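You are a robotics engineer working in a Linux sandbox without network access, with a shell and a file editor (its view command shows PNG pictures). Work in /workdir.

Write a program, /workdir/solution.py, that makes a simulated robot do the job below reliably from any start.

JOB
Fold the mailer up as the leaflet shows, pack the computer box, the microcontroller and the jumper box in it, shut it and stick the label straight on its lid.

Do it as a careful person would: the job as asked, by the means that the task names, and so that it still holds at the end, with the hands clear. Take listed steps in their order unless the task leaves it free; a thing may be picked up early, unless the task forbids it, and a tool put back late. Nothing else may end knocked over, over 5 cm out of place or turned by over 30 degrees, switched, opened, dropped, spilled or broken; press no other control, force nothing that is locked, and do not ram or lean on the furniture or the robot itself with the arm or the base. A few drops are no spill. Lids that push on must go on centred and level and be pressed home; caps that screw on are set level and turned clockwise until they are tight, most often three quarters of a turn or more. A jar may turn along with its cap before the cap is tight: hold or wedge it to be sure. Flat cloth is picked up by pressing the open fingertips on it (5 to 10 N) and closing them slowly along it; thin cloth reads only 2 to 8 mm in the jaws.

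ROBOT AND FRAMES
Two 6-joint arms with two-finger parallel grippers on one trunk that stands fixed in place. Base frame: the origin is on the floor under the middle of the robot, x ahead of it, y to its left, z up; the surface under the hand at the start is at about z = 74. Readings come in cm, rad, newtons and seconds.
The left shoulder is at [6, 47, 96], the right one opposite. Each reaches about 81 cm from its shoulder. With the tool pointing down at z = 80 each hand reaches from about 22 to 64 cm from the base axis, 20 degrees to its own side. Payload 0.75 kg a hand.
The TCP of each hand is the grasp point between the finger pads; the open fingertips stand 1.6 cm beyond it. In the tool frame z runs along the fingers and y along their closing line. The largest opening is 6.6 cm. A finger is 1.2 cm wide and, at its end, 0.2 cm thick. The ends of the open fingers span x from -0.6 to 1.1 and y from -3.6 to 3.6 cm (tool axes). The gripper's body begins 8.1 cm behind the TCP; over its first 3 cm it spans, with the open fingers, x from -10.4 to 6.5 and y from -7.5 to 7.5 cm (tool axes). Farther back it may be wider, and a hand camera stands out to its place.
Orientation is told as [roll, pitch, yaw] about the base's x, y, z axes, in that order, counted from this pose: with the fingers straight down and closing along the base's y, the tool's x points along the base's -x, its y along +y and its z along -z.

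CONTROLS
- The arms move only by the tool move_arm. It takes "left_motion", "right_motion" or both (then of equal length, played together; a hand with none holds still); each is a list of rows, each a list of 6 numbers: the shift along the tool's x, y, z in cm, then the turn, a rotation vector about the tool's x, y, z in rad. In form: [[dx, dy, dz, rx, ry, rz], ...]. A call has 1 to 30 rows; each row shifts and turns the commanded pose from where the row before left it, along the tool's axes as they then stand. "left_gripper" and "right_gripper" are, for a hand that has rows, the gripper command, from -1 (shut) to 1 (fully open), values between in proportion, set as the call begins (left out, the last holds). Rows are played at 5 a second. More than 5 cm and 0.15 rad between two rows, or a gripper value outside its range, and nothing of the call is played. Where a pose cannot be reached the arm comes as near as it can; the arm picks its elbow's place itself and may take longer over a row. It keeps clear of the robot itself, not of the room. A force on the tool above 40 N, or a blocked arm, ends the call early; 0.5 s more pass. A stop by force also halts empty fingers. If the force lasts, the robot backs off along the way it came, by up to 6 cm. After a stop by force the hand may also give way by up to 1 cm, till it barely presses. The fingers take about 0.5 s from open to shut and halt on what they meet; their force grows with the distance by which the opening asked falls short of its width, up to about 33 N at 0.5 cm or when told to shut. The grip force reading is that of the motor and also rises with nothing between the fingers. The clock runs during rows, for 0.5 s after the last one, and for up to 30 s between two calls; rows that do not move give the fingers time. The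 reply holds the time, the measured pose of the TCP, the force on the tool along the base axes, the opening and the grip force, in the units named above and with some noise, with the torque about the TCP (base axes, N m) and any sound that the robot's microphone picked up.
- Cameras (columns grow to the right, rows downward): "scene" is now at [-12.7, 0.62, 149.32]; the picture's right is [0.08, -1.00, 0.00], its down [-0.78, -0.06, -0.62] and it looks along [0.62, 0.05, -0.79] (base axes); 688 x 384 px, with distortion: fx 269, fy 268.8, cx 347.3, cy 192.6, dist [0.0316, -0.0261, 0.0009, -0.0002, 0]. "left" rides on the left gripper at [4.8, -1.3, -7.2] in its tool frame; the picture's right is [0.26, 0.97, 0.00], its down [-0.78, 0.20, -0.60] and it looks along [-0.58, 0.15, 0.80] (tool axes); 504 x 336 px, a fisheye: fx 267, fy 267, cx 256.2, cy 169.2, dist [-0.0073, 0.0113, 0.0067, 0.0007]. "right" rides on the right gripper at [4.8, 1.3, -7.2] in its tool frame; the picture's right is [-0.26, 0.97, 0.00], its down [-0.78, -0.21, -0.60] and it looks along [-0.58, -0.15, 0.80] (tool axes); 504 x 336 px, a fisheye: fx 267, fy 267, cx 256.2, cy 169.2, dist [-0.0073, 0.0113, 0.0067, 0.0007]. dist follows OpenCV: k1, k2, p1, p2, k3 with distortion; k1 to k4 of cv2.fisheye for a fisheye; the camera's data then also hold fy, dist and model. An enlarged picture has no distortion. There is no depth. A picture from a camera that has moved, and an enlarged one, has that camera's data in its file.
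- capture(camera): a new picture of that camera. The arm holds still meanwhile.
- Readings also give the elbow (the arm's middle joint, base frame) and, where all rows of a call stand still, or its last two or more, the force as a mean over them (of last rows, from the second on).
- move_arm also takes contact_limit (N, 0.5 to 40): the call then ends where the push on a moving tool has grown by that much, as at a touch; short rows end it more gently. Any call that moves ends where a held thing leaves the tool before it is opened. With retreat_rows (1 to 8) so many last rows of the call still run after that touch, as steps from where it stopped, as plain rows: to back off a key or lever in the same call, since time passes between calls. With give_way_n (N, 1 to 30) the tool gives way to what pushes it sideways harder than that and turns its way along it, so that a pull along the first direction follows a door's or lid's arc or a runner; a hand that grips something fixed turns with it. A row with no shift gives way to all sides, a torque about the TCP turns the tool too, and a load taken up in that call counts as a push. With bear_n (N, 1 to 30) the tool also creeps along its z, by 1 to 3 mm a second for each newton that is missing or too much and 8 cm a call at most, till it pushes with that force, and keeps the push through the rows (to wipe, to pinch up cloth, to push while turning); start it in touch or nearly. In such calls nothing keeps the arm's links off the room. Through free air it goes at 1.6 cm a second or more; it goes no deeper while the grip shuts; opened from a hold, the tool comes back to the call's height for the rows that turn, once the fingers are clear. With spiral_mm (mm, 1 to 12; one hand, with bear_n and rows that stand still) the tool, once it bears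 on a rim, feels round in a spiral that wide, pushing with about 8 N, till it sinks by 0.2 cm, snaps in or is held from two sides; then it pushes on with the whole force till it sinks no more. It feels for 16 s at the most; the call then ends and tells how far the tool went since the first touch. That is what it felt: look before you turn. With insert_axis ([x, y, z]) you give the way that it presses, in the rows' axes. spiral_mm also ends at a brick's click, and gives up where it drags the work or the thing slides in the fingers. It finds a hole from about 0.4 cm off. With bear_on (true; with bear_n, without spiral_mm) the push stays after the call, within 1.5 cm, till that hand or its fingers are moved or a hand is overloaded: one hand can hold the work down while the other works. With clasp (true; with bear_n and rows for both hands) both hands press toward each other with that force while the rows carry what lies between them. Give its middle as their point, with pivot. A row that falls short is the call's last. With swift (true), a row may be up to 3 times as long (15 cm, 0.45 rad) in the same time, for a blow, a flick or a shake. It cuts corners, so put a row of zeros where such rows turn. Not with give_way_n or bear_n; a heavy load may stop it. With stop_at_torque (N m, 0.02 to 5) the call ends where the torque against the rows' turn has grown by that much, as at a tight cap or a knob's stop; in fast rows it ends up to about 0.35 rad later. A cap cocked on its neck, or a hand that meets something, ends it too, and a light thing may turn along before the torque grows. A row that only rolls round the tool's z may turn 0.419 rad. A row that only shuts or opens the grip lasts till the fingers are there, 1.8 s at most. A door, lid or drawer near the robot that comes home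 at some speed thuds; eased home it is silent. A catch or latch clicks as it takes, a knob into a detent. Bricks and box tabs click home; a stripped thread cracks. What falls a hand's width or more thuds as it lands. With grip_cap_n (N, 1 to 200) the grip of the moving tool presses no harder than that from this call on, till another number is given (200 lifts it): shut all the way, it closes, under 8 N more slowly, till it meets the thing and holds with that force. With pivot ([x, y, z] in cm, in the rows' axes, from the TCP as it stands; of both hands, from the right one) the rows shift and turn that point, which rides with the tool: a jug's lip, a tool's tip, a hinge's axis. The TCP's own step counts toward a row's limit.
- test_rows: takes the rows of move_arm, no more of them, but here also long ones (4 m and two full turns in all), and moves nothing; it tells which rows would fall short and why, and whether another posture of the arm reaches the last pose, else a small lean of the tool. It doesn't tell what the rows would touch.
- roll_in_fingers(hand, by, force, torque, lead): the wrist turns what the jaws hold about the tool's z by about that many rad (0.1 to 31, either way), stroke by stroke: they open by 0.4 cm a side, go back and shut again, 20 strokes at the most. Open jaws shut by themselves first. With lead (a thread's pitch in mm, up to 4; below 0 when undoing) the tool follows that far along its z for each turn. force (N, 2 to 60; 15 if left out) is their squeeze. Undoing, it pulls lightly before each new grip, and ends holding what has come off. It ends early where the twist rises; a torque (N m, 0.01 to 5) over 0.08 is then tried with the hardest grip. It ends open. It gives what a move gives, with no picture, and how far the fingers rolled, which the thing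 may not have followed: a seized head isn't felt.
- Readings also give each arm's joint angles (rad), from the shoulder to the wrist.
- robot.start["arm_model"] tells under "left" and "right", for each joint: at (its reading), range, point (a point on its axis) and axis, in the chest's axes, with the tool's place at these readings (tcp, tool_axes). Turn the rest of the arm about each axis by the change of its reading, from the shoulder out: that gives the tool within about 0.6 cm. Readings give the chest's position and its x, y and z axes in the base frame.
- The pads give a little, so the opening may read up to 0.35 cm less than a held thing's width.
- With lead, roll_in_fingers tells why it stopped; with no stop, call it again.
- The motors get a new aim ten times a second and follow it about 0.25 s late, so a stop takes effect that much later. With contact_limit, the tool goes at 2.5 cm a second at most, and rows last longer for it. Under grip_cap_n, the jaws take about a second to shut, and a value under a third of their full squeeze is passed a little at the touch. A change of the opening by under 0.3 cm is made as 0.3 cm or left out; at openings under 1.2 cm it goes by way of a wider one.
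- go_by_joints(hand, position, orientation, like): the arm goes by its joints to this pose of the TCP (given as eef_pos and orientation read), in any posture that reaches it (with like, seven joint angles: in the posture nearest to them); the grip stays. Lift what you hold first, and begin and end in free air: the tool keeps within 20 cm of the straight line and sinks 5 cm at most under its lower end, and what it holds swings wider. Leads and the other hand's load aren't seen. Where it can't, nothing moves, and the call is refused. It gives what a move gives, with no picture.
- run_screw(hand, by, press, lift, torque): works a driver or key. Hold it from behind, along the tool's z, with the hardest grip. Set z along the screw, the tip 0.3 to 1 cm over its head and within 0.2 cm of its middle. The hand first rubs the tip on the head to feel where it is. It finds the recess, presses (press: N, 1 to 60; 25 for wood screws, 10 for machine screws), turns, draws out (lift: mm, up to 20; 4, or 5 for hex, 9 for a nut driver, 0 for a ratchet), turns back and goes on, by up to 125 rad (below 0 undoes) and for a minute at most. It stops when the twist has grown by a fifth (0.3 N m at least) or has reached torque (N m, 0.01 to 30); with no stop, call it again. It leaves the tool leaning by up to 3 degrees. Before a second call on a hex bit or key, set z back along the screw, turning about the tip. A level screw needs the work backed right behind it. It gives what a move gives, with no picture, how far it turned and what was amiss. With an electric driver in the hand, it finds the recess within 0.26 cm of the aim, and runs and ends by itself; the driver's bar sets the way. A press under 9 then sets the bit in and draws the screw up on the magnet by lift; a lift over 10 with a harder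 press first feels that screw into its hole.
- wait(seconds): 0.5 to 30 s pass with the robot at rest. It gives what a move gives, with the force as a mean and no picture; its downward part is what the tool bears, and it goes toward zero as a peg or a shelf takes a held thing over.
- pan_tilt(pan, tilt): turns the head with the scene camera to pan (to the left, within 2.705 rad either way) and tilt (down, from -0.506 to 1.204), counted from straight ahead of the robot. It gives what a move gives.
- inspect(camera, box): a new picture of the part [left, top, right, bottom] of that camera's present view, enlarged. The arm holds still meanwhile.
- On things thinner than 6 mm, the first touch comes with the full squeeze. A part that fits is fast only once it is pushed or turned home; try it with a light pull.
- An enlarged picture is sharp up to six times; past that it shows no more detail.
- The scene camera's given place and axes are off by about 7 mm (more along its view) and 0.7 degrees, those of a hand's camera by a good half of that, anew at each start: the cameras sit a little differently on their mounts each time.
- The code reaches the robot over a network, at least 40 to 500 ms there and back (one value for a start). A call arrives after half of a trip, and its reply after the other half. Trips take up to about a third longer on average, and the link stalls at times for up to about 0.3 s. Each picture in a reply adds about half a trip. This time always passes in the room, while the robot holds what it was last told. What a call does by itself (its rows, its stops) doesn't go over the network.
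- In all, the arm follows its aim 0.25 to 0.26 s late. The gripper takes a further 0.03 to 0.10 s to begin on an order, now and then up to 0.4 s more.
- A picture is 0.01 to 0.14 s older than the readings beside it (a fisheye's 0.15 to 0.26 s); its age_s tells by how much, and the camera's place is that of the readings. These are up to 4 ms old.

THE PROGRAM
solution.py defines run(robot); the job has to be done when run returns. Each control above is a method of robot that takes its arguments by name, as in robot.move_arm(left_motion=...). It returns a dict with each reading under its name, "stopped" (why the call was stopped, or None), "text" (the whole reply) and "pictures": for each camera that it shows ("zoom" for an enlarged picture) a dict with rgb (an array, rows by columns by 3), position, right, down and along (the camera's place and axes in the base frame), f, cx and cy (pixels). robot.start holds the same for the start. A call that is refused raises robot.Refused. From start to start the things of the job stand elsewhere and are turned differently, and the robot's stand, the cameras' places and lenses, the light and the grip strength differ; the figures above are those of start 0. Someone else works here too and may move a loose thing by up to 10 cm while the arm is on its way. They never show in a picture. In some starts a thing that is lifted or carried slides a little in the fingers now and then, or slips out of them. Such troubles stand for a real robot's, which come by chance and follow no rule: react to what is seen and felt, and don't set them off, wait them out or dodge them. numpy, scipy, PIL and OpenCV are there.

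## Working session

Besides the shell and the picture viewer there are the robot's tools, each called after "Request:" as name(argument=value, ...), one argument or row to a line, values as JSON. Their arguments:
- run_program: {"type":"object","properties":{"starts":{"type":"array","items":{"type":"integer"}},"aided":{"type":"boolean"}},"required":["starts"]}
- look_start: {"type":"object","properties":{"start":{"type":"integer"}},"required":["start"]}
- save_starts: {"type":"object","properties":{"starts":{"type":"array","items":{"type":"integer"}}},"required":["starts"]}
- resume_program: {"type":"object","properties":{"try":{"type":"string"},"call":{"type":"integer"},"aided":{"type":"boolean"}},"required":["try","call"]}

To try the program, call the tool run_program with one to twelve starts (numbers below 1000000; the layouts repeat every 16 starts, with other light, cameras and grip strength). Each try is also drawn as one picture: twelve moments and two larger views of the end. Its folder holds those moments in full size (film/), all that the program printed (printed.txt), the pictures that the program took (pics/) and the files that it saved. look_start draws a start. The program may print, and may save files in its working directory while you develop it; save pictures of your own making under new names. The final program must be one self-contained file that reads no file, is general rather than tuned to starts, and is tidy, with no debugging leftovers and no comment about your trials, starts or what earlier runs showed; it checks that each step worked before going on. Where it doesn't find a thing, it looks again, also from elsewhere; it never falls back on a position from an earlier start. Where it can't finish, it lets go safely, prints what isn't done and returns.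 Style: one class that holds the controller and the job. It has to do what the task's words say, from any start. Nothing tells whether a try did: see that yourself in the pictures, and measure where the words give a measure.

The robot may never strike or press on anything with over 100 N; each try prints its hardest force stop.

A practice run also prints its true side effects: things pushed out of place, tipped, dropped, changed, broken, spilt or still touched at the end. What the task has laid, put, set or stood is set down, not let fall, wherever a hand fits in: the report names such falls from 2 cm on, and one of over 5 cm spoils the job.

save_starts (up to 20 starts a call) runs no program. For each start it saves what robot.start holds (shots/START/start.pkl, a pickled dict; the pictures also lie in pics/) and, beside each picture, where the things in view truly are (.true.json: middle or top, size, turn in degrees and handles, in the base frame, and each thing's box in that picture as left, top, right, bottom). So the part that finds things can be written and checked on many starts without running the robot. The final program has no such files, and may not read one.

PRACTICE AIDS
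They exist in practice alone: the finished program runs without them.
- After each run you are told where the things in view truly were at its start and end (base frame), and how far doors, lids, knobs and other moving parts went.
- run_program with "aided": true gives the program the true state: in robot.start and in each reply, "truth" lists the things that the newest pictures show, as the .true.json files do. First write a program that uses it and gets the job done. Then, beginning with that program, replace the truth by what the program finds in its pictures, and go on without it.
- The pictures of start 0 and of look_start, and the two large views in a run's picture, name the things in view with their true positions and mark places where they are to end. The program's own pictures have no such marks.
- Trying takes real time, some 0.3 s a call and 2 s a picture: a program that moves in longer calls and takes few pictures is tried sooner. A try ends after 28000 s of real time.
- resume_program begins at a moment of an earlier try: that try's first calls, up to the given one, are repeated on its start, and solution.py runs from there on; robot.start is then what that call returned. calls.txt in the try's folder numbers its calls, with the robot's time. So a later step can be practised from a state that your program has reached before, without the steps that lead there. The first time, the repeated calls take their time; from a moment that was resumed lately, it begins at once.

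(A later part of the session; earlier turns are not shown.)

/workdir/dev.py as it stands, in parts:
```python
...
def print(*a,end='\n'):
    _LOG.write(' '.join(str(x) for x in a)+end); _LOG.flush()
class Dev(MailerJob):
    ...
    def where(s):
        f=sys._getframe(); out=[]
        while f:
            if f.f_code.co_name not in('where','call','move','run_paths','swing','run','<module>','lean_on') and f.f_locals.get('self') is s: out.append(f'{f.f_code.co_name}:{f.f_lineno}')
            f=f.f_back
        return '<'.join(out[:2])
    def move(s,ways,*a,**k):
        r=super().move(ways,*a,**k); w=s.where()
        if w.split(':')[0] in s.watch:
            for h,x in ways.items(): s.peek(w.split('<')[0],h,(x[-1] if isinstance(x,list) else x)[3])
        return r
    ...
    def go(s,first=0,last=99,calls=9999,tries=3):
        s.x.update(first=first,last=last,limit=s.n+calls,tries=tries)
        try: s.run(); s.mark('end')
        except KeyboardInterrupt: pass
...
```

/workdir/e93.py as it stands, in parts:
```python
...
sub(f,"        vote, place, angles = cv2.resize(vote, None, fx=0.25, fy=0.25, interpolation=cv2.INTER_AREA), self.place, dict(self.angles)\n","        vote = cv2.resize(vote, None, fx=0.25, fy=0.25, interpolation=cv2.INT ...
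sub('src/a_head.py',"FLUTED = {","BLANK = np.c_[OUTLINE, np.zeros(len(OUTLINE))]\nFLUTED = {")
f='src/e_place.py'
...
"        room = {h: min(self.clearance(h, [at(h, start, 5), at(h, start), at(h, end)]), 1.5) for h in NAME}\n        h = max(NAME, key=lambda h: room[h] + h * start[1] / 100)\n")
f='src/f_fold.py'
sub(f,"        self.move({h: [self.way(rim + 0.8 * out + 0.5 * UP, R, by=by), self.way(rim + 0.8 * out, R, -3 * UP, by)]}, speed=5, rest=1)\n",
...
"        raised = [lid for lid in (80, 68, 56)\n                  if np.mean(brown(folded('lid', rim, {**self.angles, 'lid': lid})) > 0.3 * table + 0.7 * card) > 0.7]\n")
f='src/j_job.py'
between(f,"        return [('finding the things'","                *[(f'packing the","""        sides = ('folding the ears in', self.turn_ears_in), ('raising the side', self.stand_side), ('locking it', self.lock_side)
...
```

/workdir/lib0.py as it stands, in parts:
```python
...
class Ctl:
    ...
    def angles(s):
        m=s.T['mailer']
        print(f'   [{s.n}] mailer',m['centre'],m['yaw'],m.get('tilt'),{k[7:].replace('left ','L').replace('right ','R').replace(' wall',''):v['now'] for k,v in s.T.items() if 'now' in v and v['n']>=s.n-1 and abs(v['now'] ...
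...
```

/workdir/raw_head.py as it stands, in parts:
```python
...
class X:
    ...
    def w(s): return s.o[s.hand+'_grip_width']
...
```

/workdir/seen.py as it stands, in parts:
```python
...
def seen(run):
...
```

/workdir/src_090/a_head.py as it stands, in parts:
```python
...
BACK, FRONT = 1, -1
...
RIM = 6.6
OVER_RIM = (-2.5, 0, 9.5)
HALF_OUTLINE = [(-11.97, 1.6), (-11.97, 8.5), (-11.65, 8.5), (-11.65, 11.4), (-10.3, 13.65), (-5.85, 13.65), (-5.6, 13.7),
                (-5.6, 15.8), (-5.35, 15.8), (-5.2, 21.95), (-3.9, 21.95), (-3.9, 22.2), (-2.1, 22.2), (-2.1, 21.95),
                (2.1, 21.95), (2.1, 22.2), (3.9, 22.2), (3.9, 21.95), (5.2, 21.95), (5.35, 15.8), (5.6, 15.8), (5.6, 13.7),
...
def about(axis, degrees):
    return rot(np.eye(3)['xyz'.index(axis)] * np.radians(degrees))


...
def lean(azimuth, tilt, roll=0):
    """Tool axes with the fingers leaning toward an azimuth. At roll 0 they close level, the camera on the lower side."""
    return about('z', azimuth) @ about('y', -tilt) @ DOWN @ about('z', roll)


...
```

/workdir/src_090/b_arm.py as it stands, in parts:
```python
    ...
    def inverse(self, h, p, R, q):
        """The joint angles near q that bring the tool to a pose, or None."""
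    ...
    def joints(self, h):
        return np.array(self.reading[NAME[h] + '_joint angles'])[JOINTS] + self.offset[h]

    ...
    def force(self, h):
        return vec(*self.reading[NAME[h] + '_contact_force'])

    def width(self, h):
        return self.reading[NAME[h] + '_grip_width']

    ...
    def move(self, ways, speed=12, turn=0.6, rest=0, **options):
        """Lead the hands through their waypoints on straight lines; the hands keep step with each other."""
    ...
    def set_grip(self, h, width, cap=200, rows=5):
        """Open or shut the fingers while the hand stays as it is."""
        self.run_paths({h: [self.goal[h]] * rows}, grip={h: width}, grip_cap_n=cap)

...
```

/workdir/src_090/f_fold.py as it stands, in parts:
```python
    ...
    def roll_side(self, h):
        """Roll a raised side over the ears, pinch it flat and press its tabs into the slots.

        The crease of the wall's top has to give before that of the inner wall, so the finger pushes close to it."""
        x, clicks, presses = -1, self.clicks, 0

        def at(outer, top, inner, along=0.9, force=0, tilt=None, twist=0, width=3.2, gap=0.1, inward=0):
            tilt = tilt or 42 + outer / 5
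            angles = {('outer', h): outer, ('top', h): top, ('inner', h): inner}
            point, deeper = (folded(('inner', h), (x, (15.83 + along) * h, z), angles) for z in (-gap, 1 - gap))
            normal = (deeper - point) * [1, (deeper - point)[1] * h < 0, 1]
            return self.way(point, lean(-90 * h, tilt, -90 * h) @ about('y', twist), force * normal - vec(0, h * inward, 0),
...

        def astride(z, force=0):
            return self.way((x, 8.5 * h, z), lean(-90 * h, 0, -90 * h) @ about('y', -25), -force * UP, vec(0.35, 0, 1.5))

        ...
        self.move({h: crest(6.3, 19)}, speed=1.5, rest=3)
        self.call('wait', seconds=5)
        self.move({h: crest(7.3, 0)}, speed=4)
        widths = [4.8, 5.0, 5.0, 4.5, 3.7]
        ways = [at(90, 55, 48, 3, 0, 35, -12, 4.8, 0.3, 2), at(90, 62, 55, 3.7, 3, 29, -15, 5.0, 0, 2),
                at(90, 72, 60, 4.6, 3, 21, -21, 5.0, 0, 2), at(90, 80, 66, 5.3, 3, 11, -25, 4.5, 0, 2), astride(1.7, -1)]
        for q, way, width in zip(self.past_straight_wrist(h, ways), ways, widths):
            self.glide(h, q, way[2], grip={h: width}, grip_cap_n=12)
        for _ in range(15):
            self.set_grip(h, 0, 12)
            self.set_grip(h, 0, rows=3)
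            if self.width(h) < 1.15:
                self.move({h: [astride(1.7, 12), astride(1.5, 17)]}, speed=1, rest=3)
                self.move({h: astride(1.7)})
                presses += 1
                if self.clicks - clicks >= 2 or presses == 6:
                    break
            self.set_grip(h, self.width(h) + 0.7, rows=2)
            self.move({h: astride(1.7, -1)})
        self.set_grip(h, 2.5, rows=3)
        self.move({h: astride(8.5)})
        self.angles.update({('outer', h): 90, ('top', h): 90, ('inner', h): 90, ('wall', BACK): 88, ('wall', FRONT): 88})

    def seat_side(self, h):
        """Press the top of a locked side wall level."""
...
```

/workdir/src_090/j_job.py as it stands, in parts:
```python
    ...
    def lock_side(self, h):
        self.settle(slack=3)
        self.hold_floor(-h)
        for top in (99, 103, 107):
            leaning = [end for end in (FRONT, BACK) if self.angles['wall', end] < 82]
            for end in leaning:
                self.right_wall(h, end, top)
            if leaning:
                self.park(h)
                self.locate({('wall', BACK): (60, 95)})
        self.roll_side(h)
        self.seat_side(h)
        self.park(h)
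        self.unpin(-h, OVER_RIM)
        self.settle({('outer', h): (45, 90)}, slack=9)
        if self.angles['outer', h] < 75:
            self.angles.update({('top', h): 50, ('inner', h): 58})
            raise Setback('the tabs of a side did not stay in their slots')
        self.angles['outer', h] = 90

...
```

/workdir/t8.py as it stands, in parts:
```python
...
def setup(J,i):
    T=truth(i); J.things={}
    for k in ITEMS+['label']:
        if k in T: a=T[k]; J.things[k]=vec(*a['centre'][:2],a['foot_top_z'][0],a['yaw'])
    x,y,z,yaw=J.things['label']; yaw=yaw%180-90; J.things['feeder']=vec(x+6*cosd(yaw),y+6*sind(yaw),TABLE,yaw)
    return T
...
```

```bash
cd /workdir && python3 - <<'E'
import re
p='src/f_fold.py'; s=open(p).read()
def sub(a,b):
    global s
    assert s.count(a)==1,a
    s=s.replace(a,b)
sub('''        """Roll a raised side over the ears, pinch it flat and press its tabs into the slots.

        The crease of the wall's top has to give before that of the inner wall, so the finger pushes close to it."""''',
'''        """Roll a raised side over the ears, pinch it flat and press its tabs into the slots. Returns whether it went flat.

        The crease of the wall's top has to give before that of the inner wall, so the finger pushes close to it. Where the
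        tabs jam on the floor, the pinching hand rocks outward, so that its inner finger lifts the inner wall."""''')
sub('''        def astride(z, force=0):
            return self.way((x, 8.5 * h, z), lean(-90 * h, 0, -90 * h) @''','''        def astride(z, force=0, tilt=0):
            return self.way((x, 8.5 * h, z), lean(-90 * h, tilt, -90 * h) @''')
sub('''        for _ in range(15):
            self.set_grip(h, 0, 12)
            self.set_grip(h, 0, rows=3)
''','''        for _ in range(10):
            self.set_grip(h, 0, 12)
            self.set_grip(h, 0, rows=3)
            for _ in range(3):
                if 1.15 <= self.width(h) < 3:
                    self.move({h: [astride(1.7, -1, tilt) for tilt in (8, 8, 0)]}, turn=0.25, rest=2)
''')
sub('''        self.move({h: astride(8.5)})
        self.angles.update({('outer', h): 90, ('top', h): 90, ('inner', h): 90, ('wall', BACK): 88, ('wall', FRONT): 88})
''','''        self.move({h: astride(8.5 if presses else 12)})
        self.angles.update(zip([('outer', h), ('top', h), ('inner', h)], (90, 90, 90) if presses else SPRUNG_SIDE))
        self.angles.update({('wall', BACK): 88, ('wall', FRONT): 88})
        return presses > 0
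''')
open(p,'w').write(s)
p='src/j_job.py'; s=open(p).read()
sub('''        self.roll_side(h)
        self.seat_side(h)
''','''        if self.roll_side(h):
            self.seat_side(h)
''')
sub('''            self.angles.update({('top', h): 50, ('inner', h): 58})
''','''            self.angles['top', h], self.angles['inner', h] = SPRUNG_SIDE[1:]
''')
open(p,'w').write(s)
p='src/a_head.py'; s=open(p).read()
sub('''OVER_RIM = (-2.5, 0, 9.5)
''','''OVER_RIM = (-2.5, 0, 9.5)
SPRUNG_SIDE = 52, 56, 52
''')
open(p,'w').write(s)
E
diff -r src src_090; cat t24.py | head -70; grep -n "def is_locked" -A4 src/*.py
```

```text
diff -r src/a_head.py src_090/a_head.py
42d41
< SPRUNG_SIDE = 52, 56, 52
diff -r src/f_fold.py src_090/f_fold.py
168c168
<         """Roll a raised side over the ears, pinch it flat and press its tabs into the slots. Returns whether it went flat.
---
>         """Roll a raised side over the ears, pinch it flat and press its tabs into the slots.
170,171c170
<         The crease of the wall's top has to give before that of the inner wall, so the finger pushes close to it. Where the
<         tabs jam on the floor, the pinching hand rocks outward, so that its inner finger lifts the inner wall."""
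---
>         The crease of the wall's top has to give before that of the inner wall, so the finger pushes close to it."""
182,183c181,182
<         def astride(z, force=0, tilt=0):
<             return self.way((x, 8.5 * h, z), lean(-90 * h, tilt, -90 * h) @ about('y', -25), -force * UP, vec(0.35, 0, 1.5))
---
>         def astride(z, force=0):
>             return self.way((x, 8.5 * h, z), lean(-90 * h, 0, -90 * h) @ about('y', -25), -force * UP, vec(0.35, 0, 1.5))
202c201
<         for _ in range(10):
---
>         for _ in range(15):
205,207d203
<             for _ in range(3):
<                 if 1.15 <= self.width(h) < 3:
<                     self.move({h: [astride(1.7, -1, tilt) for tilt in (8, 8, 0)]}, turn=0.25, rest=2)
217,220c213,214
<         self.move({h: astride(8.5 if presses else 12)})
<         self.angles.update(zip([('outer', h), ('top', h), ('inner', h)], (90, 90, 90) if presses else SPRUNG_SIDE))
<         self.angles.update({('wall', BACK): 88, ('wall', FRONT): 88})
<         return presses > 0
---
>         self.move({h: astride(8.5)})
>         self.angles.update({('outer', h): 90, ('top', h): 90, ('inner', h): 90, ('wall', BACK): 88, ('wall', FRONT): 88})
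diff -r src/j_job.py src_090/j_job.py
100,101c100,101
<         if self.roll_side(h):
<             self.seat_side(h)
---
>         self.roll_side(h)
>         self.seat_side(h)
106c106
<             self.angles['top', h], self.angles['inner', h] = SPRUNG_SIDE[1:]
---
>             self.angles.update({('top', h): 50, ('inner', h): 58})
# dry run of the whole job with ideal arms and perfect sight
from fake import *
from t8 import setup
from multiprocessing import Pool
class Dry(Fake):
    robot=types.SimpleNamespace(Refused=ZeroDivisionError)
    def calibrate(s): pass
    def find(s,name): s.things[name]=s.true[name]; return s.true[name]
    def find_strip(s): pass
    def locate(s,d=None):
        for p in d or {}: s.angles.setdefault(p,0)
    def settle(s,d=None,slack=1):
        s.place=s.place+s.rng.uniform(-1,1,3)*vec(.6,.6,2)*(s.n>0)
        super().settle(d,slack)
    def hand_view(s,h): return None
    troubles=(Setback,)
    def fit_thing(s,cam,name,pose): return 1,pose
    def look_for(s,cam,name,last=None): return 1,last
    def is_packed(s,n): return n in s.inside
    def see_held_label(s): return True
    def label_is_on(s): return True
    def see_lid(s): s.travel(LEFT, s.way((0, 20, 11), lean(-90, 28, 0)), 6.6)
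    def fit_shape(s,cam,kind,shape,start,*a): return start,0.5
    def choose(s,h,options,*a,**k):
        i=super().choose(h,options,*a,**k)
        if 'hold_wall' in s.where()+'<'+sys._getframe(2).f_code.co_name: s.notes.append(f'reach: hold_wall option {i}')
        return i
    def carry(s,name,target,side=0,height=8,entry=0):
        s.held=SIZES[name][1]-0.1; super().carry(name,target,side,height,entry); s.held=0.3; s.true[name]=target
        if height==8: s.inside.add(name)
    def drag_clear(s,name,target,side):
        plan=s.plan_drag(name,target,side); src=s.things[name]; s.notes.append(f'reach: drag {name} from {src.round(1)} mailer {s.place.round(1)} label {s.things["label"].round(1)} plan {plan and (plan[0],(plan[1][3][0]-plan[1][2][0]).round(1))}')
        super().drag_clear(name,target,side); s.true[name]=src+np.r_[plan[1][3][0]-plan[1][2][0],0]
    def move_aside(s,name):
        a=s.true[name]; super().move_aside(name); s.notes.append(f'reach: park {name} {a[[0,1,3]].round(1)} -> {s.true[name][[0,1,3]].round(1)}')
    def persist(s,step,*a):
        try: step(*a)
        except Setback as e: s.notes.append(f'SETBACK {step.__name__} {a} {e}')
def one(i):
    c=Dry(); c.rng=np.random.default_rng(i); c.packed=set(); c.offset={h:c.rng.normal(0,1,6)*[.01,.01,.01,.04,.03,.05] for h in NAME}; T=setup(c,i%16); c.true=dict(c.things); c.angles={}; c.inside=set(); c.table={}; c.lim=1.0
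    m=T['mailer']; c.place=vec(*m['centre'][:2],(m['yaw']+270)%360-180); L=c.things['label']; c.strip=(L[1]-8,L[1]+51)
    t=time.time(); c.run(); return f'{i}: calls {c.n} rows {c.rows} {time.time()-t:.0f}s\n   '+'\n   '.join(dict.fromkeys(n for n in c.notes if 'SETBACK' in n or 'reach' in n or 'jump' in n or re.search(r"'(feeder|label)', (-|0\.[0-7])",n) and 'label:' not in n and 'peel' not in n or min([float(v) for v in re.findall(r", (-?\d+\.\d)\)",n)])<-0.75))
if __name__=='__main__':
    with Pool(2) as p: print(*p.map(one,map(int,sys.argv[1:])),sep='\n')
src/d_survey.py:166:    def is_locked(self, h):
src/d_survey.py-167-        return self.angles.get(('top', h), 0) > 75
src/d_survey.py-168-
src/d_survey.py-169-    def locate(self, doubtful=None):
src/d_survey.py-170-        """See where the mailer is now. Creases named with a range of angles are looked for all over that range."""
```

```bash
cd /workdir && python3 - <<'E'
p='src/j_job.py'; s=open(p).read()
def sub(a,b):
    global s
    assert s.count(a)==1,a
    s=s.replace(a,b)
sub('''        if self.roll_side(h):
''','''        flat = self.roll_side(h)
        if flat:
''')
sub('''        if self.angles['outer', h] < 75:
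''','''        if not flat or self.angles['outer', h] < 75:
''')
open(p,'w').write(s)
E
cat > exp.py <<'E'
@guarded
def run(c):
    c.go(0,12,calls=650,tries=2)
E
python3 - <<'E'
p='/workdir/dev.py'; s=open(p).read()
s=s.replace("        r=super().move(ways,*a,**k); w=s.where()\n","        w0={h:s.width(h) for h in ways}; r=super().move(ways,*a,**k); w=s.where()\n        if w.startswith('roll_side') and k.get('turn')==0.25:\n            for h in ways: print(f'   rock {NAME[h]} {w0[h]} -> {s.width(h)} F',s.force(h).round(0),'tip',s.tip(h).round(1),'q5',s.joints(h)[4].round(2))\n")
open(p,'w').write(s)
E
python3 build.py; cat > t40.py <<'E'
from t24 import *
class D(Dry):
    def set_grip(s,h,width,cap=200,rows=5):
        super().set_grip(h,width,cap,rows)
        if cap==12 and width==0 and 'roll_side' in s.where()+sys._getframe(1).f_code.co_name and h not in s.seen:
            s.seen.add(h); q=s.goal[h][0]; qs=[q]
            for t in (2.7,5.3,8):
                p,R,_,_=s.way((-1,8.5*h,1.7),lean(-90*h,t,-90*h)@about('y',-25),(0,0,0),vec(0.35,0,1.5)); qs.append(s.inverse(h,p,R,qs[-1]))
            s.out.append(f'{h} q5 {q[4]:.2f}->'+('NONE' if qs[-1] is None else f'{qs[-1][4]:.2f} dq {np.abs(qs[-1]-q).max():.2f}'))
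    def steps(s): return super().steps()[:12]
def one(i):
    c=D(); c.seen=set(); c.out=[]; c.rng=np.random.default_rng(i); c.packed=set(); c.offset={h:c.rng.normal(0,1,6)*[.01,.01,.01,.04,.03,.05] for h in NAME}; T=setup(c,i%16); c.true=dict(c.things); c.angles={}; c.inside=set(); c.table={}; c.lim=1.0
    m=T['mailer']; c.place=vec(*m['centre'][:2],(m['yaw']+270)%360-180); L=c.things['label']; c.strip=(L[1]-8,L[1]+51)
    c.run(); return f'{i} {c.place.round(0)} {c.out} {[n for n in c.notes if "SETBACK" in n]}'
if __name__=='__main__':
    with Pool(2) as p: print(*p.map(one,range(16)),sep='\n')
E
timeout 400 python3 t40.py 2>&1 | grep -v "job is done" | tail -20
```

```text
0 [ 33.   0. -11.] ['1 q5 -0.59->-0.41 dq 0.19', '-1 q5 -0.81->-0.63 dq 0.18'] []
1 [35. -2. -4.] ['1 q5 -0.83->-0.64 dq 0.20', '-1 q5 -0.66->-0.48 dq 0.18'] []
2 [32.  9. -2.] ['1 q5 -0.44->-0.27 dq 0.25', '-1 q5 -0.95->-0.74 dq 0.20'] []
3 [35.  4. -8.] ['1 q5 -0.56->-0.37 dq 0.18', '-1 q5 -0.83->-0.64 dq 0.19'] []
4 [33. 11. -4.] ['1 q5 -0.47->-0.30 dq 0.24', '-1 q5 -1.01->-0.80 dq 0.21'] []
5 [34.  9. -4.] ['1 q5 -0.48->-0.30 dq 0.18', '-1 q5 -0.96->-0.75 dq 0.20'] []
6 [36.  4. -9.] ['1 q5 -0.48->-0.30 dq 0.18', '-1 q5 -0.87->-0.67 dq 0.19'] []
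7 [33. 11. -5.] ['1 q5 -0.44->-0.27 dq 0.22', '-1 q5 -0.98->-0.77 dq 0.21'] []
8 [ 33.  -0. -11.] ['1 q5 -0.64->-0.45 dq 0.19', '-1 q5 -0.77->-0.59 dq 0.18'] []
9 [34.  9. -6.] ['1 q5 -0.45->-0.27 dq 0.18', '-1 q5 -0.94->-0.74 dq 0.20'] []
10 [35. 12. -7.] ['1 q5 -0.44->-0.27 dq 0.19', '-1 q5 -1.05->-0.84 dq 0.21'] []
11 [ 33.   9. -11.] ['1 q5 -0.45->-0.27 dq 0.18', '-1 q5 -1.00->-0.80 dq 0.20'] []
12 [35. -1. -5.] ['1 q5 -0.73->-0.54 dq 0.19', '-1 q5 -0.70->-0.52 dq 0.18'] []
13 [34. 11. -7.] ['1 q5 -0.36->-0.18 dq 0.18', '-1 q5 -1.03->-0.82 dq 0.21'] []
14 [33. 13. -1.] ['1 q5 -0.37->-0.20 dq 0.32', '-1 q5 -1.07->-0.84 dq 0.22'] []
15 [34.  6. -5.] ['1 q5 -0.50->-0.32 dq 0.18', '-1 q5 -0.88->-0.68 dq 0.20'] []
```

Request:
run_program(
  starts=[102,106,65,62,8,4,77,78,7,6,104,107],
  aided=true,
)

```text
start 102: the program ran to its end; ended at 732 s after 387 calls; force stops 2, the hardest at 45 N; side effects: none; picture: runs/095_start102/film.png
truly, at the start (base frame, cm): mailer middle [35.8, 6.2, 74.1], turned -102.0 degrees; computer box middle [48.6, 22.7, 74.8], turned -92.0 degrees; mailer inside top [36.2, 6.1, 74.3], turned -102.0 degrees; microcontroller middle [36.8, -19.7, 74.8], turned 127.0 degrees; jumper box middle [58.8, 24.8, 74.8], turned -96.0 degrees; label middle [48.1, -22.2, 81.6], turned -84.0 degrees; mailer right wall top middle [32.5, -8.9, 74.1], turned to 0.0 degrees (shut 90.0, open 0.0); mailer right inner wall middle [31.8, -12.3, 74.1], turned to 0.0 degrees (shut 90.0, open 0.0); mailer right outer wall middle [33.3, -5.5, 74.1], turned to -0.0 degrees (shut 90.0, open 0.0); mailer right back ear middle [41.9, -6.4, 74.1], turned to 0.0 degrees (shut 90.0, open 0.0); mailer right front ear middle [25.0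, -2.7, 74.1], turned to -0.0 degrees (shut 90.0, open 0.0); mailer back wall middle [44.4, 4.3, 74.1], turned to -0.0 degrees (shut 90.0, open 0.0); mailer right lid wing middle [50.8, -7.3, 74.1], turned to 0.0 degrees (shut 90.0, open 0.0); mailer front wall middle [27.2, 8.1, 74.1], turned to 0.0 degrees (shut 90.0, open 0.0); mailer left outer wall middle [38.3, 17.9, 74.1], turned to -0.0 degrees (shut 90.0, open 0.0); mailer left wall top middle [39.1, 21.3, 74.1], turned to 0.0 degrees (shut 90.0, open 0.0)
truly, at the end (base frame, cm): mailer middle [30.6, -4.3, 74.1], turned -87.0 degrees; computer box middle [52.9, 22.9, 74.8], turned -91.0 degrees; mailer inside top [31.0, -4.3, 74.3], turned -87.0 degrees; microcontroller middle [35.3, -26.8, 74.8], turned 127.0 degrees; jumper box middle [60.5, 25.1, 74.8], turned -96.0 degrees; label middle [48.1, -22.2, 81.6], turned -84.0 degrees; mailer right lid wing middle [37.3, -14.0, 86.0], turned to -6.9 degrees (shut 90.0, open 0.0); mailer right wall top middle [31.0, -12.8, 80.5], turned to 80.5 degrees (shut 90.0, open 0.0); white frame sheet middle [38.5, 37.0, 75.4], turned -92.0 degrees; mailer right outer wall middle [31.0, -13.1, 77.3], turned to 89.6 degrees (shut 90.0, open 0.0); mailer right inner wall middle [31.0, -12.4, 77.5], turned to 98.7 degrees (shut 90.0, open 0.0); mailer right front ear middle [27.9, -12.9, 77.2], turned to 89.5 degrees (shut 90.0, open 0.0); sheet rest middle [44.0, 37.0, 74.6], turned -90.0 degrees; red thumb nut middle [42.5, -42.8, 79.3], turned -90.0 degrees; brass thumb nut middle [33.5, 49.2, 75.4], turned 90.0 degrees; mailer tuck flap middle [36.9, -4.0, 94.2], turned to -0.2 degrees (shut 90.0, open 0.0)
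truly, parts that move: mailer right wall top turns from 90 (shut) to 0 (open) degrees: 0 at the start, -0.2 to 99.8 on the way, 80.5 at the end; mailer right inner wall turns from 90 (shut) to 0 (open) degrees: 0 at the start, -0.1 to 102.5 on the way, 98.7 at the end; mailer right outer wall turns from 90 (shut) to 0 (open) degrees: -0 at the start, -0.2 to 90.5 on the way, 89.6 at the end; mailer right back ear turns from 90 (shut) to 0 (open) degrees: 0 at the start, -19.7 to 150.9 on the way, 89.5 at the end; mailer right front ear turns from 90 (shut) to 0 (open) degrees: -0 at the start, -22.4 to 158 on the way, 89.5 at the end; mailer back wall turns from 90 (shut) to 0 (open) degrees: -0 at the start, -0 to 108.6 on the way, 89.2 at the end; mailer right lid wing turns from 90 (shut) to 0 (open) degrees: 0 at the start, -11.6 to 0.1 on the way, -6.9 at the end; mailer front wall turns from 90 (shut) to 0 (open) degrees: 0 at the start, 0 to 108.2 on the way, 90.2 at the end

start 106: the program ran to its end; ended at 713 s after 336 calls; force stops 0; side effects: none; picture: runs/095_start106/film.png
truly, at the start (base frame, cm): mailer middle [27.0, 6.2, 74.1], turned -110.0 degrees; computer box middle [59.7, 32.0, 74.8], turned -79.0 degrees; mailer inside top [27.4, 6.1, 74.3], turned -110.0 degrees; microcontroller middle [28.3, -19.5, 74.8], turned -22.0 degrees; jumper box middle [58.5, 8.5, 74.8], turned 130.0 degrees; label middle [43.7, -17.4, 81.6], turned -85.0 degrees; mailer right back ear middle [31.3, -7.1, 74.1], turned to 0.0 degrees (shut 90.0, open 0.0); mailer right outer wall middle [22.8, -5.0, 74.1], turned to -0.0 degrees (shut 90.0, open 0.0); mailer right wall top middle [21.6, -8.3, 74.1], turned to 0.0 degrees (shut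 90.0, open 0.0); mailer right inner wall middle [20.4, -11.5, 74.1], turned to 0.0 degrees (shut 90.0, open 0.0); mailer left outer wall middle [31.1, 17.5, 74.1], turned to -0.0 degrees (shut 90.0, open 0.0); mailer left front ear middle [22.7, 19.6, 74.1], turned to -0.0 degrees (shut 90.0, open 0.0); mailer front wall middle [18.8, 9.3, 74.1], turned to 0.0 degrees (shut 90.0, open 0.0); mailer left wall top middle [32.3, 20.8, 74.1], turned to 0.0 degrees (shut 90.0, open 0.0); mailer right lid wing middle [39.9, -9.2, 74.1], turned to 0.0 degrees (shut 90.0, open 0.0); mailer back wall middle [35.3, 3.2, 74.1], turned to -0.0 degrees (shut 90.0, open 0.0)
truly, at the end (base frame, cm): mailer middle [34.1, 10.6, 74.1], turned -93.0 degrees; computer box middle [59.7, 32.0, 74.8], turned -79.0 degrees; mailer inside top [34.5, 10.5, 74.3], turned -93.0 degrees; microcontroller middle [28.3, -19.5, 74.8], turned -22.0 degrees; jumper box middle [58.7, 19.8, 74.8], turned 131.0 degrees; label middle [43.7, -17.4, 81.6], turned -85.0 degrees; mailer left lid wing middle [40.0, 20.3, 86.0], turned to 9.6 degrees (shut 90.0, open 0.0); white frame sheet middle [33.5, 42.0, 75.4], turned -92.0 degrees; red thumb nut middle [37.5, -37.8, 79.3], turned -90.0 degrees; mailer left wall top middle [34.5, 19.1, 80.4], turned to 92.0 degrees (shut 90.0, open 0.0); sheet rest middle [39.0, 42.0, 74.6], turned -90.0 degrees; mailer left outer wall middle [34.5, 19.4, 77.3], turned to 89.6 degrees (shut 90.0, open 0.0); mailer left front ear middle [31.4, 19.2, 77.2], turned to 89.5 degrees (shut 90.0, open 0.0); brown spacer sheet middle [44.5, 42.0, 75.4], turned -91.0 degrees; mailer left inner wall middle [34.5, 18.7, 77.3], turned to 87.3 degrees (shut 90.0, open 0.0); mailer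 left back ear middle [37.7, 18.9, 77.2], turned to 89.5 degrees (shut 90.0, open 0.0)
truly, parts that move: mailer right back ear turns from 90 (shut) to 0 (open) degrees: 0 at the start, -21.1 to 150.7 on the way, 89.5 at the end; mailer right outer wall turns from 90 (shut) to 0 (open) degrees: -0 at the start, -0.1 to 90.5 on the way, 89.6 at the end; mailer right wall top turns from 90 (shut) to 0 (open) degrees: 0 at the start, -0.3 to 98.4 on the way, 93.1 at the end; mailer right inner wall turns from 90 (shut) to 0 (open) degrees: 0 at the start, -0.2 to 101.6 on the way, 86.2 at the end; mailer left outer wall turns from 90 (shut) to 0 (open) degrees: -0 at the start, -0 to 90.5 on the way, 89.6 at the end; mailer left front ear turns from 90 (shut) to 0 (open) degrees: -0 at the start, -26.8 to 155.5 on the way, 89.5 at the end; mailer front wall turns from 90 (shut) to 0 (open) degrees: 0 at the start, 0 to 111.2 on the way, 89.9 at the end; mailer left wall top turns from 90 (shut) to 0 (open) degrees: 0 at the start, -0.1 to 99.6 on the way, 92 at the end

start 65: the program ran to its end; ended at 860 s after 369 calls; force stops 0; side effects: none; picture: runs/095_start65/film.png
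truly, at the start (base frame, cm): mailer middle [34.2, -3.4, 74.1], turned -108.0 degrees; computer box middle [50.5, 10.4, 74.8], turned -82.0 degrees; mailer inside top [34.6, -3.5, 74.3], turned -108.0 degrees; microcontroller middle [40.4, -33.8, 74.8], turned -27.0 degrees; jumper box middle [60.7, 13.7, 74.8], turned 8.0 degrees; label middle [48.8, -32.9, 81.6], turned -89.0 degrees; mailer right back ear middle [39.2, -16.5, 74.1], turned to -0.0 degrees (shut 90.0, open 0.0); mailer right wall top middle [29.6, -18.2, 74.2], turned to 0.0 degrees (shut 90.0, open 0.0); mailer right inner wall middle [28.5, -21.4, 74.2], turned to 0.0 degrees (shut 90.0, open 0.0); mailer right outer wall middle [30.6, -14.8, 74.2], turned to 0.0 degrees (shut 90.0, open 0.0); mailer right lid wing middle [47.9, -18.2, 74.1], turned to 0.0 degrees (shut 90.0, open 0.0); mailer back wall middle [42.6, -6.1, 74.1], turned to -0.0 degrees (shut 90.0, open 0.0); mailer right front ear middle [22.7, -11.2, 74.2], turned to -0.0 degrees (shut 90.0, open 0.0); label feeder middle [54.9, -32.8, 77.7], turned -89.0 degrees; mailer lid middle [50.9, -8.7, 74.1], turned to 0.0 degrees (shut 90.0, open 0.0); mailer left front ear middle [29.3, 9.7, 74.1], turned to -0.0 degrees (shut 90.0, open 0.0)
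truly, at the end (base frame, cm): mailer middle [35.7, -0.5, 74.1], turned -95.0 degrees; computer box middle [51.9, 13.6, 74.8], turned -80.0 degrees; mailer inside top [36.1, -0.5, 74.3], turned -95.0 degrees; microcontroller middle [40.4, -35.9, 74.8], turned -26.0 degrees; jumper box middle [60.7, 13.7, 74.8], turned 8.0 degrees; label middle [48.8, -32.9, 81.6], turned -89.0 degrees; white frame sheet middle [38.5, 27.0, 75.4], turned -92.0 degrees; brass thumb nut middle [33.5, 39.2, 75.4], turned 90.0 degrees; sheet rest middle [44.0, 27.0, 74.6], turned -90.0 degrees; brass thumb nut middle [33.5, 43.4, 75.4], turned 90.0 degrees; mailer right lid wing middle [40.9, -11.0, 86.0], turned to -3.4 degrees (shut 90.0, open 0.0); mailer left lid wing middle [42.2, 9.0, 86.0], turned to 3.3 degrees (shut 90.0, open 0.0); peg strip middle [33.5, 45.5, 74.7], turned -90.0 degrees; mailer right wall top middle [35.0, -9.0, 80.5], turned to 80.3 degrees (shut 90.0, open 0.0); brown spacer sheet middle [49.5, 27.0, 75.4], turned -91.0 degrees; brass thumb nut middle [33.5, 47.6, 75.4], turned 90.0 degrees
truly, parts that move: mailer right back ear turns from 90 (shut) to 0 (open) degrees: -0 at the start, -20.7 to 153.2 on the way, 89.5 at the end; mailer right wall top turns from 90 (shut) to 0 (open) degrees: 0 at the start, -0.3 to 99.3 on the way, 80.3 at the end; mailer right inner wall turns from 90 (shut) to 0 (open) degrees: 0 at the start, -0.1 to 111.2 on the way, 99 at the end; mailer right outer wall turns from 90 (shut) to 0 (open) degrees: 0 at the start, -0.2 to 90.4 on the way, 89.6 at the end; mailer right lid wing turns from 90 (shut) to 0 (open) degrees: 0 at the start, -7 to 0.2 on the way, -3.4 at the end; mailer back wall turns from 90 (shut) to 0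 (open) degrees: -0 at the start, -0.1 to 108.5 on the way, 89.2 at the end; mailer right front ear turns from 90 (shut) to 0 (open) degrees: -0 at the start, -24 to 151.8 on the way, 89.5 at the end; mailer lid turns from 90 (shut) to 0 (open) degrees: 0 at the start, -1.2 to 1.4 on the way, -0.6 at the end

start 62: the program ran to its end; ended at 820 s after 374 calls; force stops 0; side effects: none; picture: runs/095_start62/film.png
truly, at the start (base frame, cm): mailer middle [29.8, 13.1, 74.1], turned -86.0 degrees; computer box middle [43.2, 32.3, 74.8], turned -84.0 degrees; mailer inside top [30.2, 13.1, 74.3], turned -86.0 degrees; microcontroller middle [25.3, -14.7, 74.8], turned 156.0 degrees; jumper box middle [59.2, 36.2, 74.8], turned 134.0 degrees; label middle [41.2, -11.2, 81.6], turned -90.0 degrees; mailer left inner wall middle [28.6, 32.0, 74.1], turned to 0.0 degrees (shut 90.0, open 0.0); mailer left wall top middle [28.8, 28.5, 74.1], turned to 0.0 degrees (shut 90.0, open 0.0); mailer left back ear middle [37.7, 24.7, 74.1], turned to 0.0 degrees (shut 90.0, open 0.0); mailer right inner wall middle [31.1, -5.8, 74.1], turned to 0.0 degrees (shut 90.0, open 0.0); label feeder middle [47.3, -11.2, 77.7], turned -90.0 degrees; mailer right wall top middle [30.9, -2.4, 74.1], turned to 0.0 degrees (shut 90.0, open 0.0); mailer left outer wall middle [29.0, 25.1, 74.1], turned to -0.0 degrees (shut 90.0, open 0.0); white frame sheet middle [33.5, 47.0, 75.4], turned -92.0 degrees; mailer right outer wall middle [30.7, 1.1, 74.1], turned to -0.0 degrees (shut 90.0, open 0.0); mailer right back ear middle [39.2, 2.7, 74.1], turned to 0.0 degrees (shut 90.0, open 0.0)
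truly, at the end (base frame, cm): mailer middle [33.8, 13.0, 74.1], turned -89.0 degrees; computer box middle [50.0, 33.1, 74.8], turned -5.0 degrees; mailer inside top [34.2, 13.1, 74.3], turned -89.0 degrees; microcontroller middle [25.3, -14.7, 74.8], turned 156.0 degrees; jumper box middle [59.1, 37.3, 74.8], turned 134.0 degrees; label middle [41.2, -11.2, 81.6], turned -90.0 degrees; mailer left lid wing middle [39.2, 23.2, 86.0], turned to 2.1 degrees (shut 90.0, open 0.0); red thumb nut middle [37.5, -32.8, 79.3], turned -90.0 degrees; mailer left wall top middle [33.5, 21.6, 80.4], turned to 92.2 degrees (shut 90.0, open 0.0); white frame sheet middle [33.5, 47.0, 75.4], turned -92.0 degrees; mailer left outer wall middle [33.5, 21.9, 77.3], turned to 89.6 degrees (shut 90.0, open 0.0); battery case lid middle [37.5, -39.0, 79.7], turned -90.0 degrees; mailer left front ear middle [30.4, 21.5, 77.2], turned to 89.5 degrees (shut 90.0, open 0.0); mailer left inner wall middle [33.5, 21.2, 77.3], turned to 87.2 degrees (shut 90.0, open 0.0); mailer left back ear middle [36.7, 21.6, 77.2], turned to 89.5 degrees (shut 90.0, open 0.0); sheet rest middle [39.0, 47.0, 74.6], turned -90.0 degrees
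truly, parts that move: mailer left inner wall turns from 90 (shut) to 0 (open) degrees: 0 at the start, 0 to 108.3 on the way, 87.2 at the end; mailer left wall top turns from 90 (shut) to 0 (open) degrees: 0 at the start, -0.3 to 99.7 on the way, 92.2 at the end; mailer left back ear turns from 90 (shut) to 0 (open) degrees: 0 at the start, -27.4 to 147.7 on the way, 89.5 at the end; mailer right inner wall turns from 90 (shut) to 0 (open) degrees: 0 at the start, -0.1 to 102.8 on the way, 86.2 at the end; mailer right wall top turns from 90 (shut) to 0 (open) degrees: 0 at the start, -0.1 to 99.8 on the way, 93.1 at the end; mailer left outer wall turns from 90 (shut) to 0 (open) degrees: -0 at the start, -0 to 90.6 on the way, 89.6 at the end; mailer right outer wall turns from 90 (shut) to 0 (open) degrees: -0 at the start, -0.1 to 90.5 on the way, 89.6 at the end; mailer right back ear turns from 90 (shut) to 0 (open) degrees: 0 at the start, -18.9 to 154.9 on the way, 89.5 at the end

start 8: the program ran to its end; ended at 828 s after 367 calls; force stops 0; side effects: none; picture: runs/095_start8/film.png
truly, at the start (base frame, cm): mailer middle [32.7, -8.4, 74.1], turned -82.0 degrees; computer box middle [47.9, 13.7, 74.8], turned -77.0 degrees; mailer inside top [33.1, -8.3, 74.3], turned -82.0 degrees; microcontroller middle [25.2, -29.3, 74.8], turned 91.0 degrees; jumper box middle [61.5, 22.4, 74.8], turned -94.0 degrees; label middle [41.1, -27.3, 81.6], turned -85.0 degrees; mailer left wall top middle [30.5, 6.9, 74.1], turned to 0.0 degrees (shut 90.0, open 0.0); mailer left outer wall middle [31.0, 3.5, 74.1], turned to -0.0 degrees (shut 90.0, open 0.0); mailer left back ear middle [39.7, 3.7, 74.1], turned to 0.0 degrees (shut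 90.0, open 0.0); mailer left inner wall middle [30.1, 10.3, 74.1], turned to 0.0 degrees (shut 90.0, open 0.0); label feeder middle [47.1, -26.8, 77.7], turned -85.0 degrees; mailer left front ear middle [22.6, 1.3, 74.1], turned to -0.0 degrees (shut 90.0, open 0.0); mailer left lid wing middle [48.6, 4.0, 74.1], turned to 0.0 degrees (shut 90.0, open 0.0); mailer back wall middle [41.4, -7.2, 74.1], turned to -0.0 degrees (shut 90.0, open 0.0); scorched cell middle [47.0, -40.1, 75.9], turned -90.0 degrees; red thumb nut middle [37.5, -47.8, 79.3], turned -90.0 degrees
truly, at the end (base frame, cm): mailer middle [34.0, 0.6, 74.1], turned -96.0 degrees; computer box middle [52.0, 16.7, 74.8], turned -76.0 degrees; mailer inside top [34.4, 0.5, 74.3], turned -96.0 degrees; microcontroller middle [26.5, -31.3, 74.8], turned -89.0 degrees; jumper box middle [61.5, 22.4, 74.8], turned -94.0 degrees; label middle [41.1, -27.3, 81.6], turned -85.0 degrees; white frame sheet middle [33.5, 32.0, 75.4], turned -92.0 degrees; sheet rest middle [39.0, 32.0, 74.6], turned -90.0 degrees; brown spacer sheet middle [44.5, 32.0, 75.4], turned -91.0 degrees; label feeder middle [47.1, -26.8, 77.7], turned -85.0 degrees; mailer right lid wing middle [38.9, -10.0, 86.0], turned to -3.4 degrees (shut 90.0, open 0.0); mailer left lid wing middle [40.4, 10.0, 86.0], turned to 7.7 degrees (shut 90.0, open 0.0); brass thumb nut middle [28.5, 44.2, 75.4], turned 90.0 degrees; red thumb nut middle [37.5, -47.8, 79.3], turned -90.0 degrees; mailer left wall top middle [34.9, 9.0, 80.5], turned to 90.2 degrees (shut 90.0, open 0.0); mailer right wall top middle [33.1, -7.9, 80.4], turned to 92.8 degrees (shut 90.0, open 0.0)
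truly, parts that move: mailer left wall top turns from 90 (shut) to 0 (open) degrees: 0 at the start, -0.2 to 98.4 on the way, 90.2 at the end; mailer left outer wall turns from 90 (shut) to 0 (open) degrees: -0 at the start, -0 to 90.8 on the way, 89.6 at the end; mailer left back ear turns from 90 (shut) to 0 (open) degrees: 0 at the start, -26.7 to 143.8 on the way, 89.5 at the end; mailer left inner wall turns from 90 (shut) to 0 (open) degrees: 0 at the start, 0 to 106.1 on the way, 89.2 at the end; mailer left front ear turns from 90 (shut) to 0 (open) degrees: -0 at the start, -26.1 to 164.1 on the way, 89.5 at the end; mailer left lid wing turns from 90 (shut) to 0 (open) degrees: 0 at the start, 0 to 22.4 on the way, 7.7 at the end; mailer back wall turns from 90 (shut) to 0 (open) degrees: -0 at the start, -0.1 to 108.1 on the way, 89.6 at the end; mailer right inner wall turns from 90 (shut) to 0 (open) degrees: 0 at the start, -0.3 to 110.2 on the way, 86.5 at the end

start 4: the program ran to its end; ended at 820 s after 407 calls; force stops 1, the hardest at 40 N; side effects: none; picture: runs/095_start4/film.png
truly, at the start (base frame, cm): mailer middle [28.7, 8.8, 74.1], turned -102.0 degrees; computer box middle [45.1, 25.6, 74.8], turned -96.0 degrees; mailer inside top [29.1, 8.7, 74.3], turned -102.0 degrees; microcontroller middle [36.0, -11.7, 74.8], turned -26.0 degrees; jumper box middle [57.1, 28.2, 74.8], turned -155.0 degrees; label middle [42.7, -17.6, 81.6], turned -83.0 degrees; mailer left inner wall middle [32.6, 27.3, 74.1], turned to 0.0 degrees (shut 90.0, open 0.0); mailer left wall top middle [31.9, 24.0, 74.1], turned to 0.0 degrees (shut 90.0, open 0.0); mailer left outer wall middle [31.2, 20.6, 74.1], turned to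 -0.0 degrees (shut 90.0, open 0.0); white frame sheet middle [33.5, 42.0, 75.4], turned -92.0 degrees; mailer right wall top middle [25.5, -6.3, 74.1], turned to 0.0 degrees (shut 90.0, open 0.0); mailer right inner wall middle [24.8, -9.7, 74.1], turned to 0.0 degrees (shut 90.0, open 0.0); mailer left back ear middle [39.4, 17.8, 74.1], turned to 0.0 degrees (shut 90.0, open 0.0); mailer right outer wall middle [26.2, -2.9, 74.1], turned to -0.0 degrees (shut 90.0, open 0.0); sheet rest middle [39.0, 42.0, 74.6], turned -90.0 degrees; mailer right back ear middle [34.9, -3.7, 74.1], turned to 0.0 degrees (shut 90.0, open 0.0)
truly, at the end (base frame, cm): mailer middle [33.7, 10.7, 74.1], turned -93.0 degrees; computer box middle [52.2, 25.4, 74.8], turned -96.0 degrees; mailer inside top [34.1, 10.7, 74.3], turned -93.0 degrees; microcontroller middle [32.0, -21.0, 74.8], turned -25.0 degrees; jumper box middle [59.3, 25.3, 74.8], turned 84.0 degrees; label middle [42.7, -17.6, 81.6], turned -83.0 degrees; mailer left lid wing middle [39.9, 20.4, 86.0], turned to 3.7 degrees (shut 90.0, open 0.0); white frame sheet middle [33.5, 42.0, 75.4], turned -92.0 degrees; red thumb nut middle [37.5, -37.8, 79.3], turned -90.0 degrees; mailer left wall top middle [34.2, 19.2, 80.4], turned to 92.1 degrees (shut 90.0, open 0.0); sheet rest middle [39.0, 42.0, 74.6], turned -90.0 degrees; mailer left outer wall middle [34.2, 19.5, 77.3], turned to 89.6 degrees (shut 90.0, open 0.0); mailer left front ear middle [31.0, 19.4, 77.2], turned to 89.5 degrees (shut 90.0, open 0.0); brown spacer sheet middle [44.5, 42.0, 75.4], turned -91.0 degrees; mailer left inner wall middle [34.2, 18.8, 77.3], turned to 87.2 degrees (shut 90.0, open 0.0); mailer left back ear middle [37.4, 19.0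, 77.2], turned to 89.5 degrees (shut 90.0, open 0.0)
truly, parts that move: mailer left inner wall turns from 90 (shut) to 0 (open) degrees: 0 at the start, 0 to 107.8 on the way, 87.2 at the end; mailer left wall top turns from 90 (shut) to 0 (open) degrees: 0 at the start, -0.1 to 99.2 on the way, 92.1 at the end; mailer left outer wall turns from 90 (shut) to 0 (open) degrees: -0 at the start, -0 to 90.5 on the way, 89.6 at the end; mailer right wall top turns from 90 (shut) to 0 (open) degrees: 0 at the start, -0.2 to 100.1 on the way, 92.6 at the end; mailer right inner wall turns from 90 (shut) to 0 (open) degrees: 0 at the start, 0 to 107.4 on the way, 86.7 at the end; mailer left back ear turns from 90 (shut) to 0 (open) degrees: 0 at the start, -28.1 to 142.4 on the way, 89.5 at the end; mailer right outer wall turns from 90 (shut) to 0 (open) degrees: -0 at the start, -1.1 to 90.5 on the way, 89.6 at the end; mailer right back ear turns from 90 (shut) to 0 (open) degrees: 0 at the start, -19.1 to 151 on the way, 89.5 at the end

start 77: the program ran to its end; ended at 793 s after 397 calls; force stops 0; side effects: none; picture: runs/095_start77/film.png
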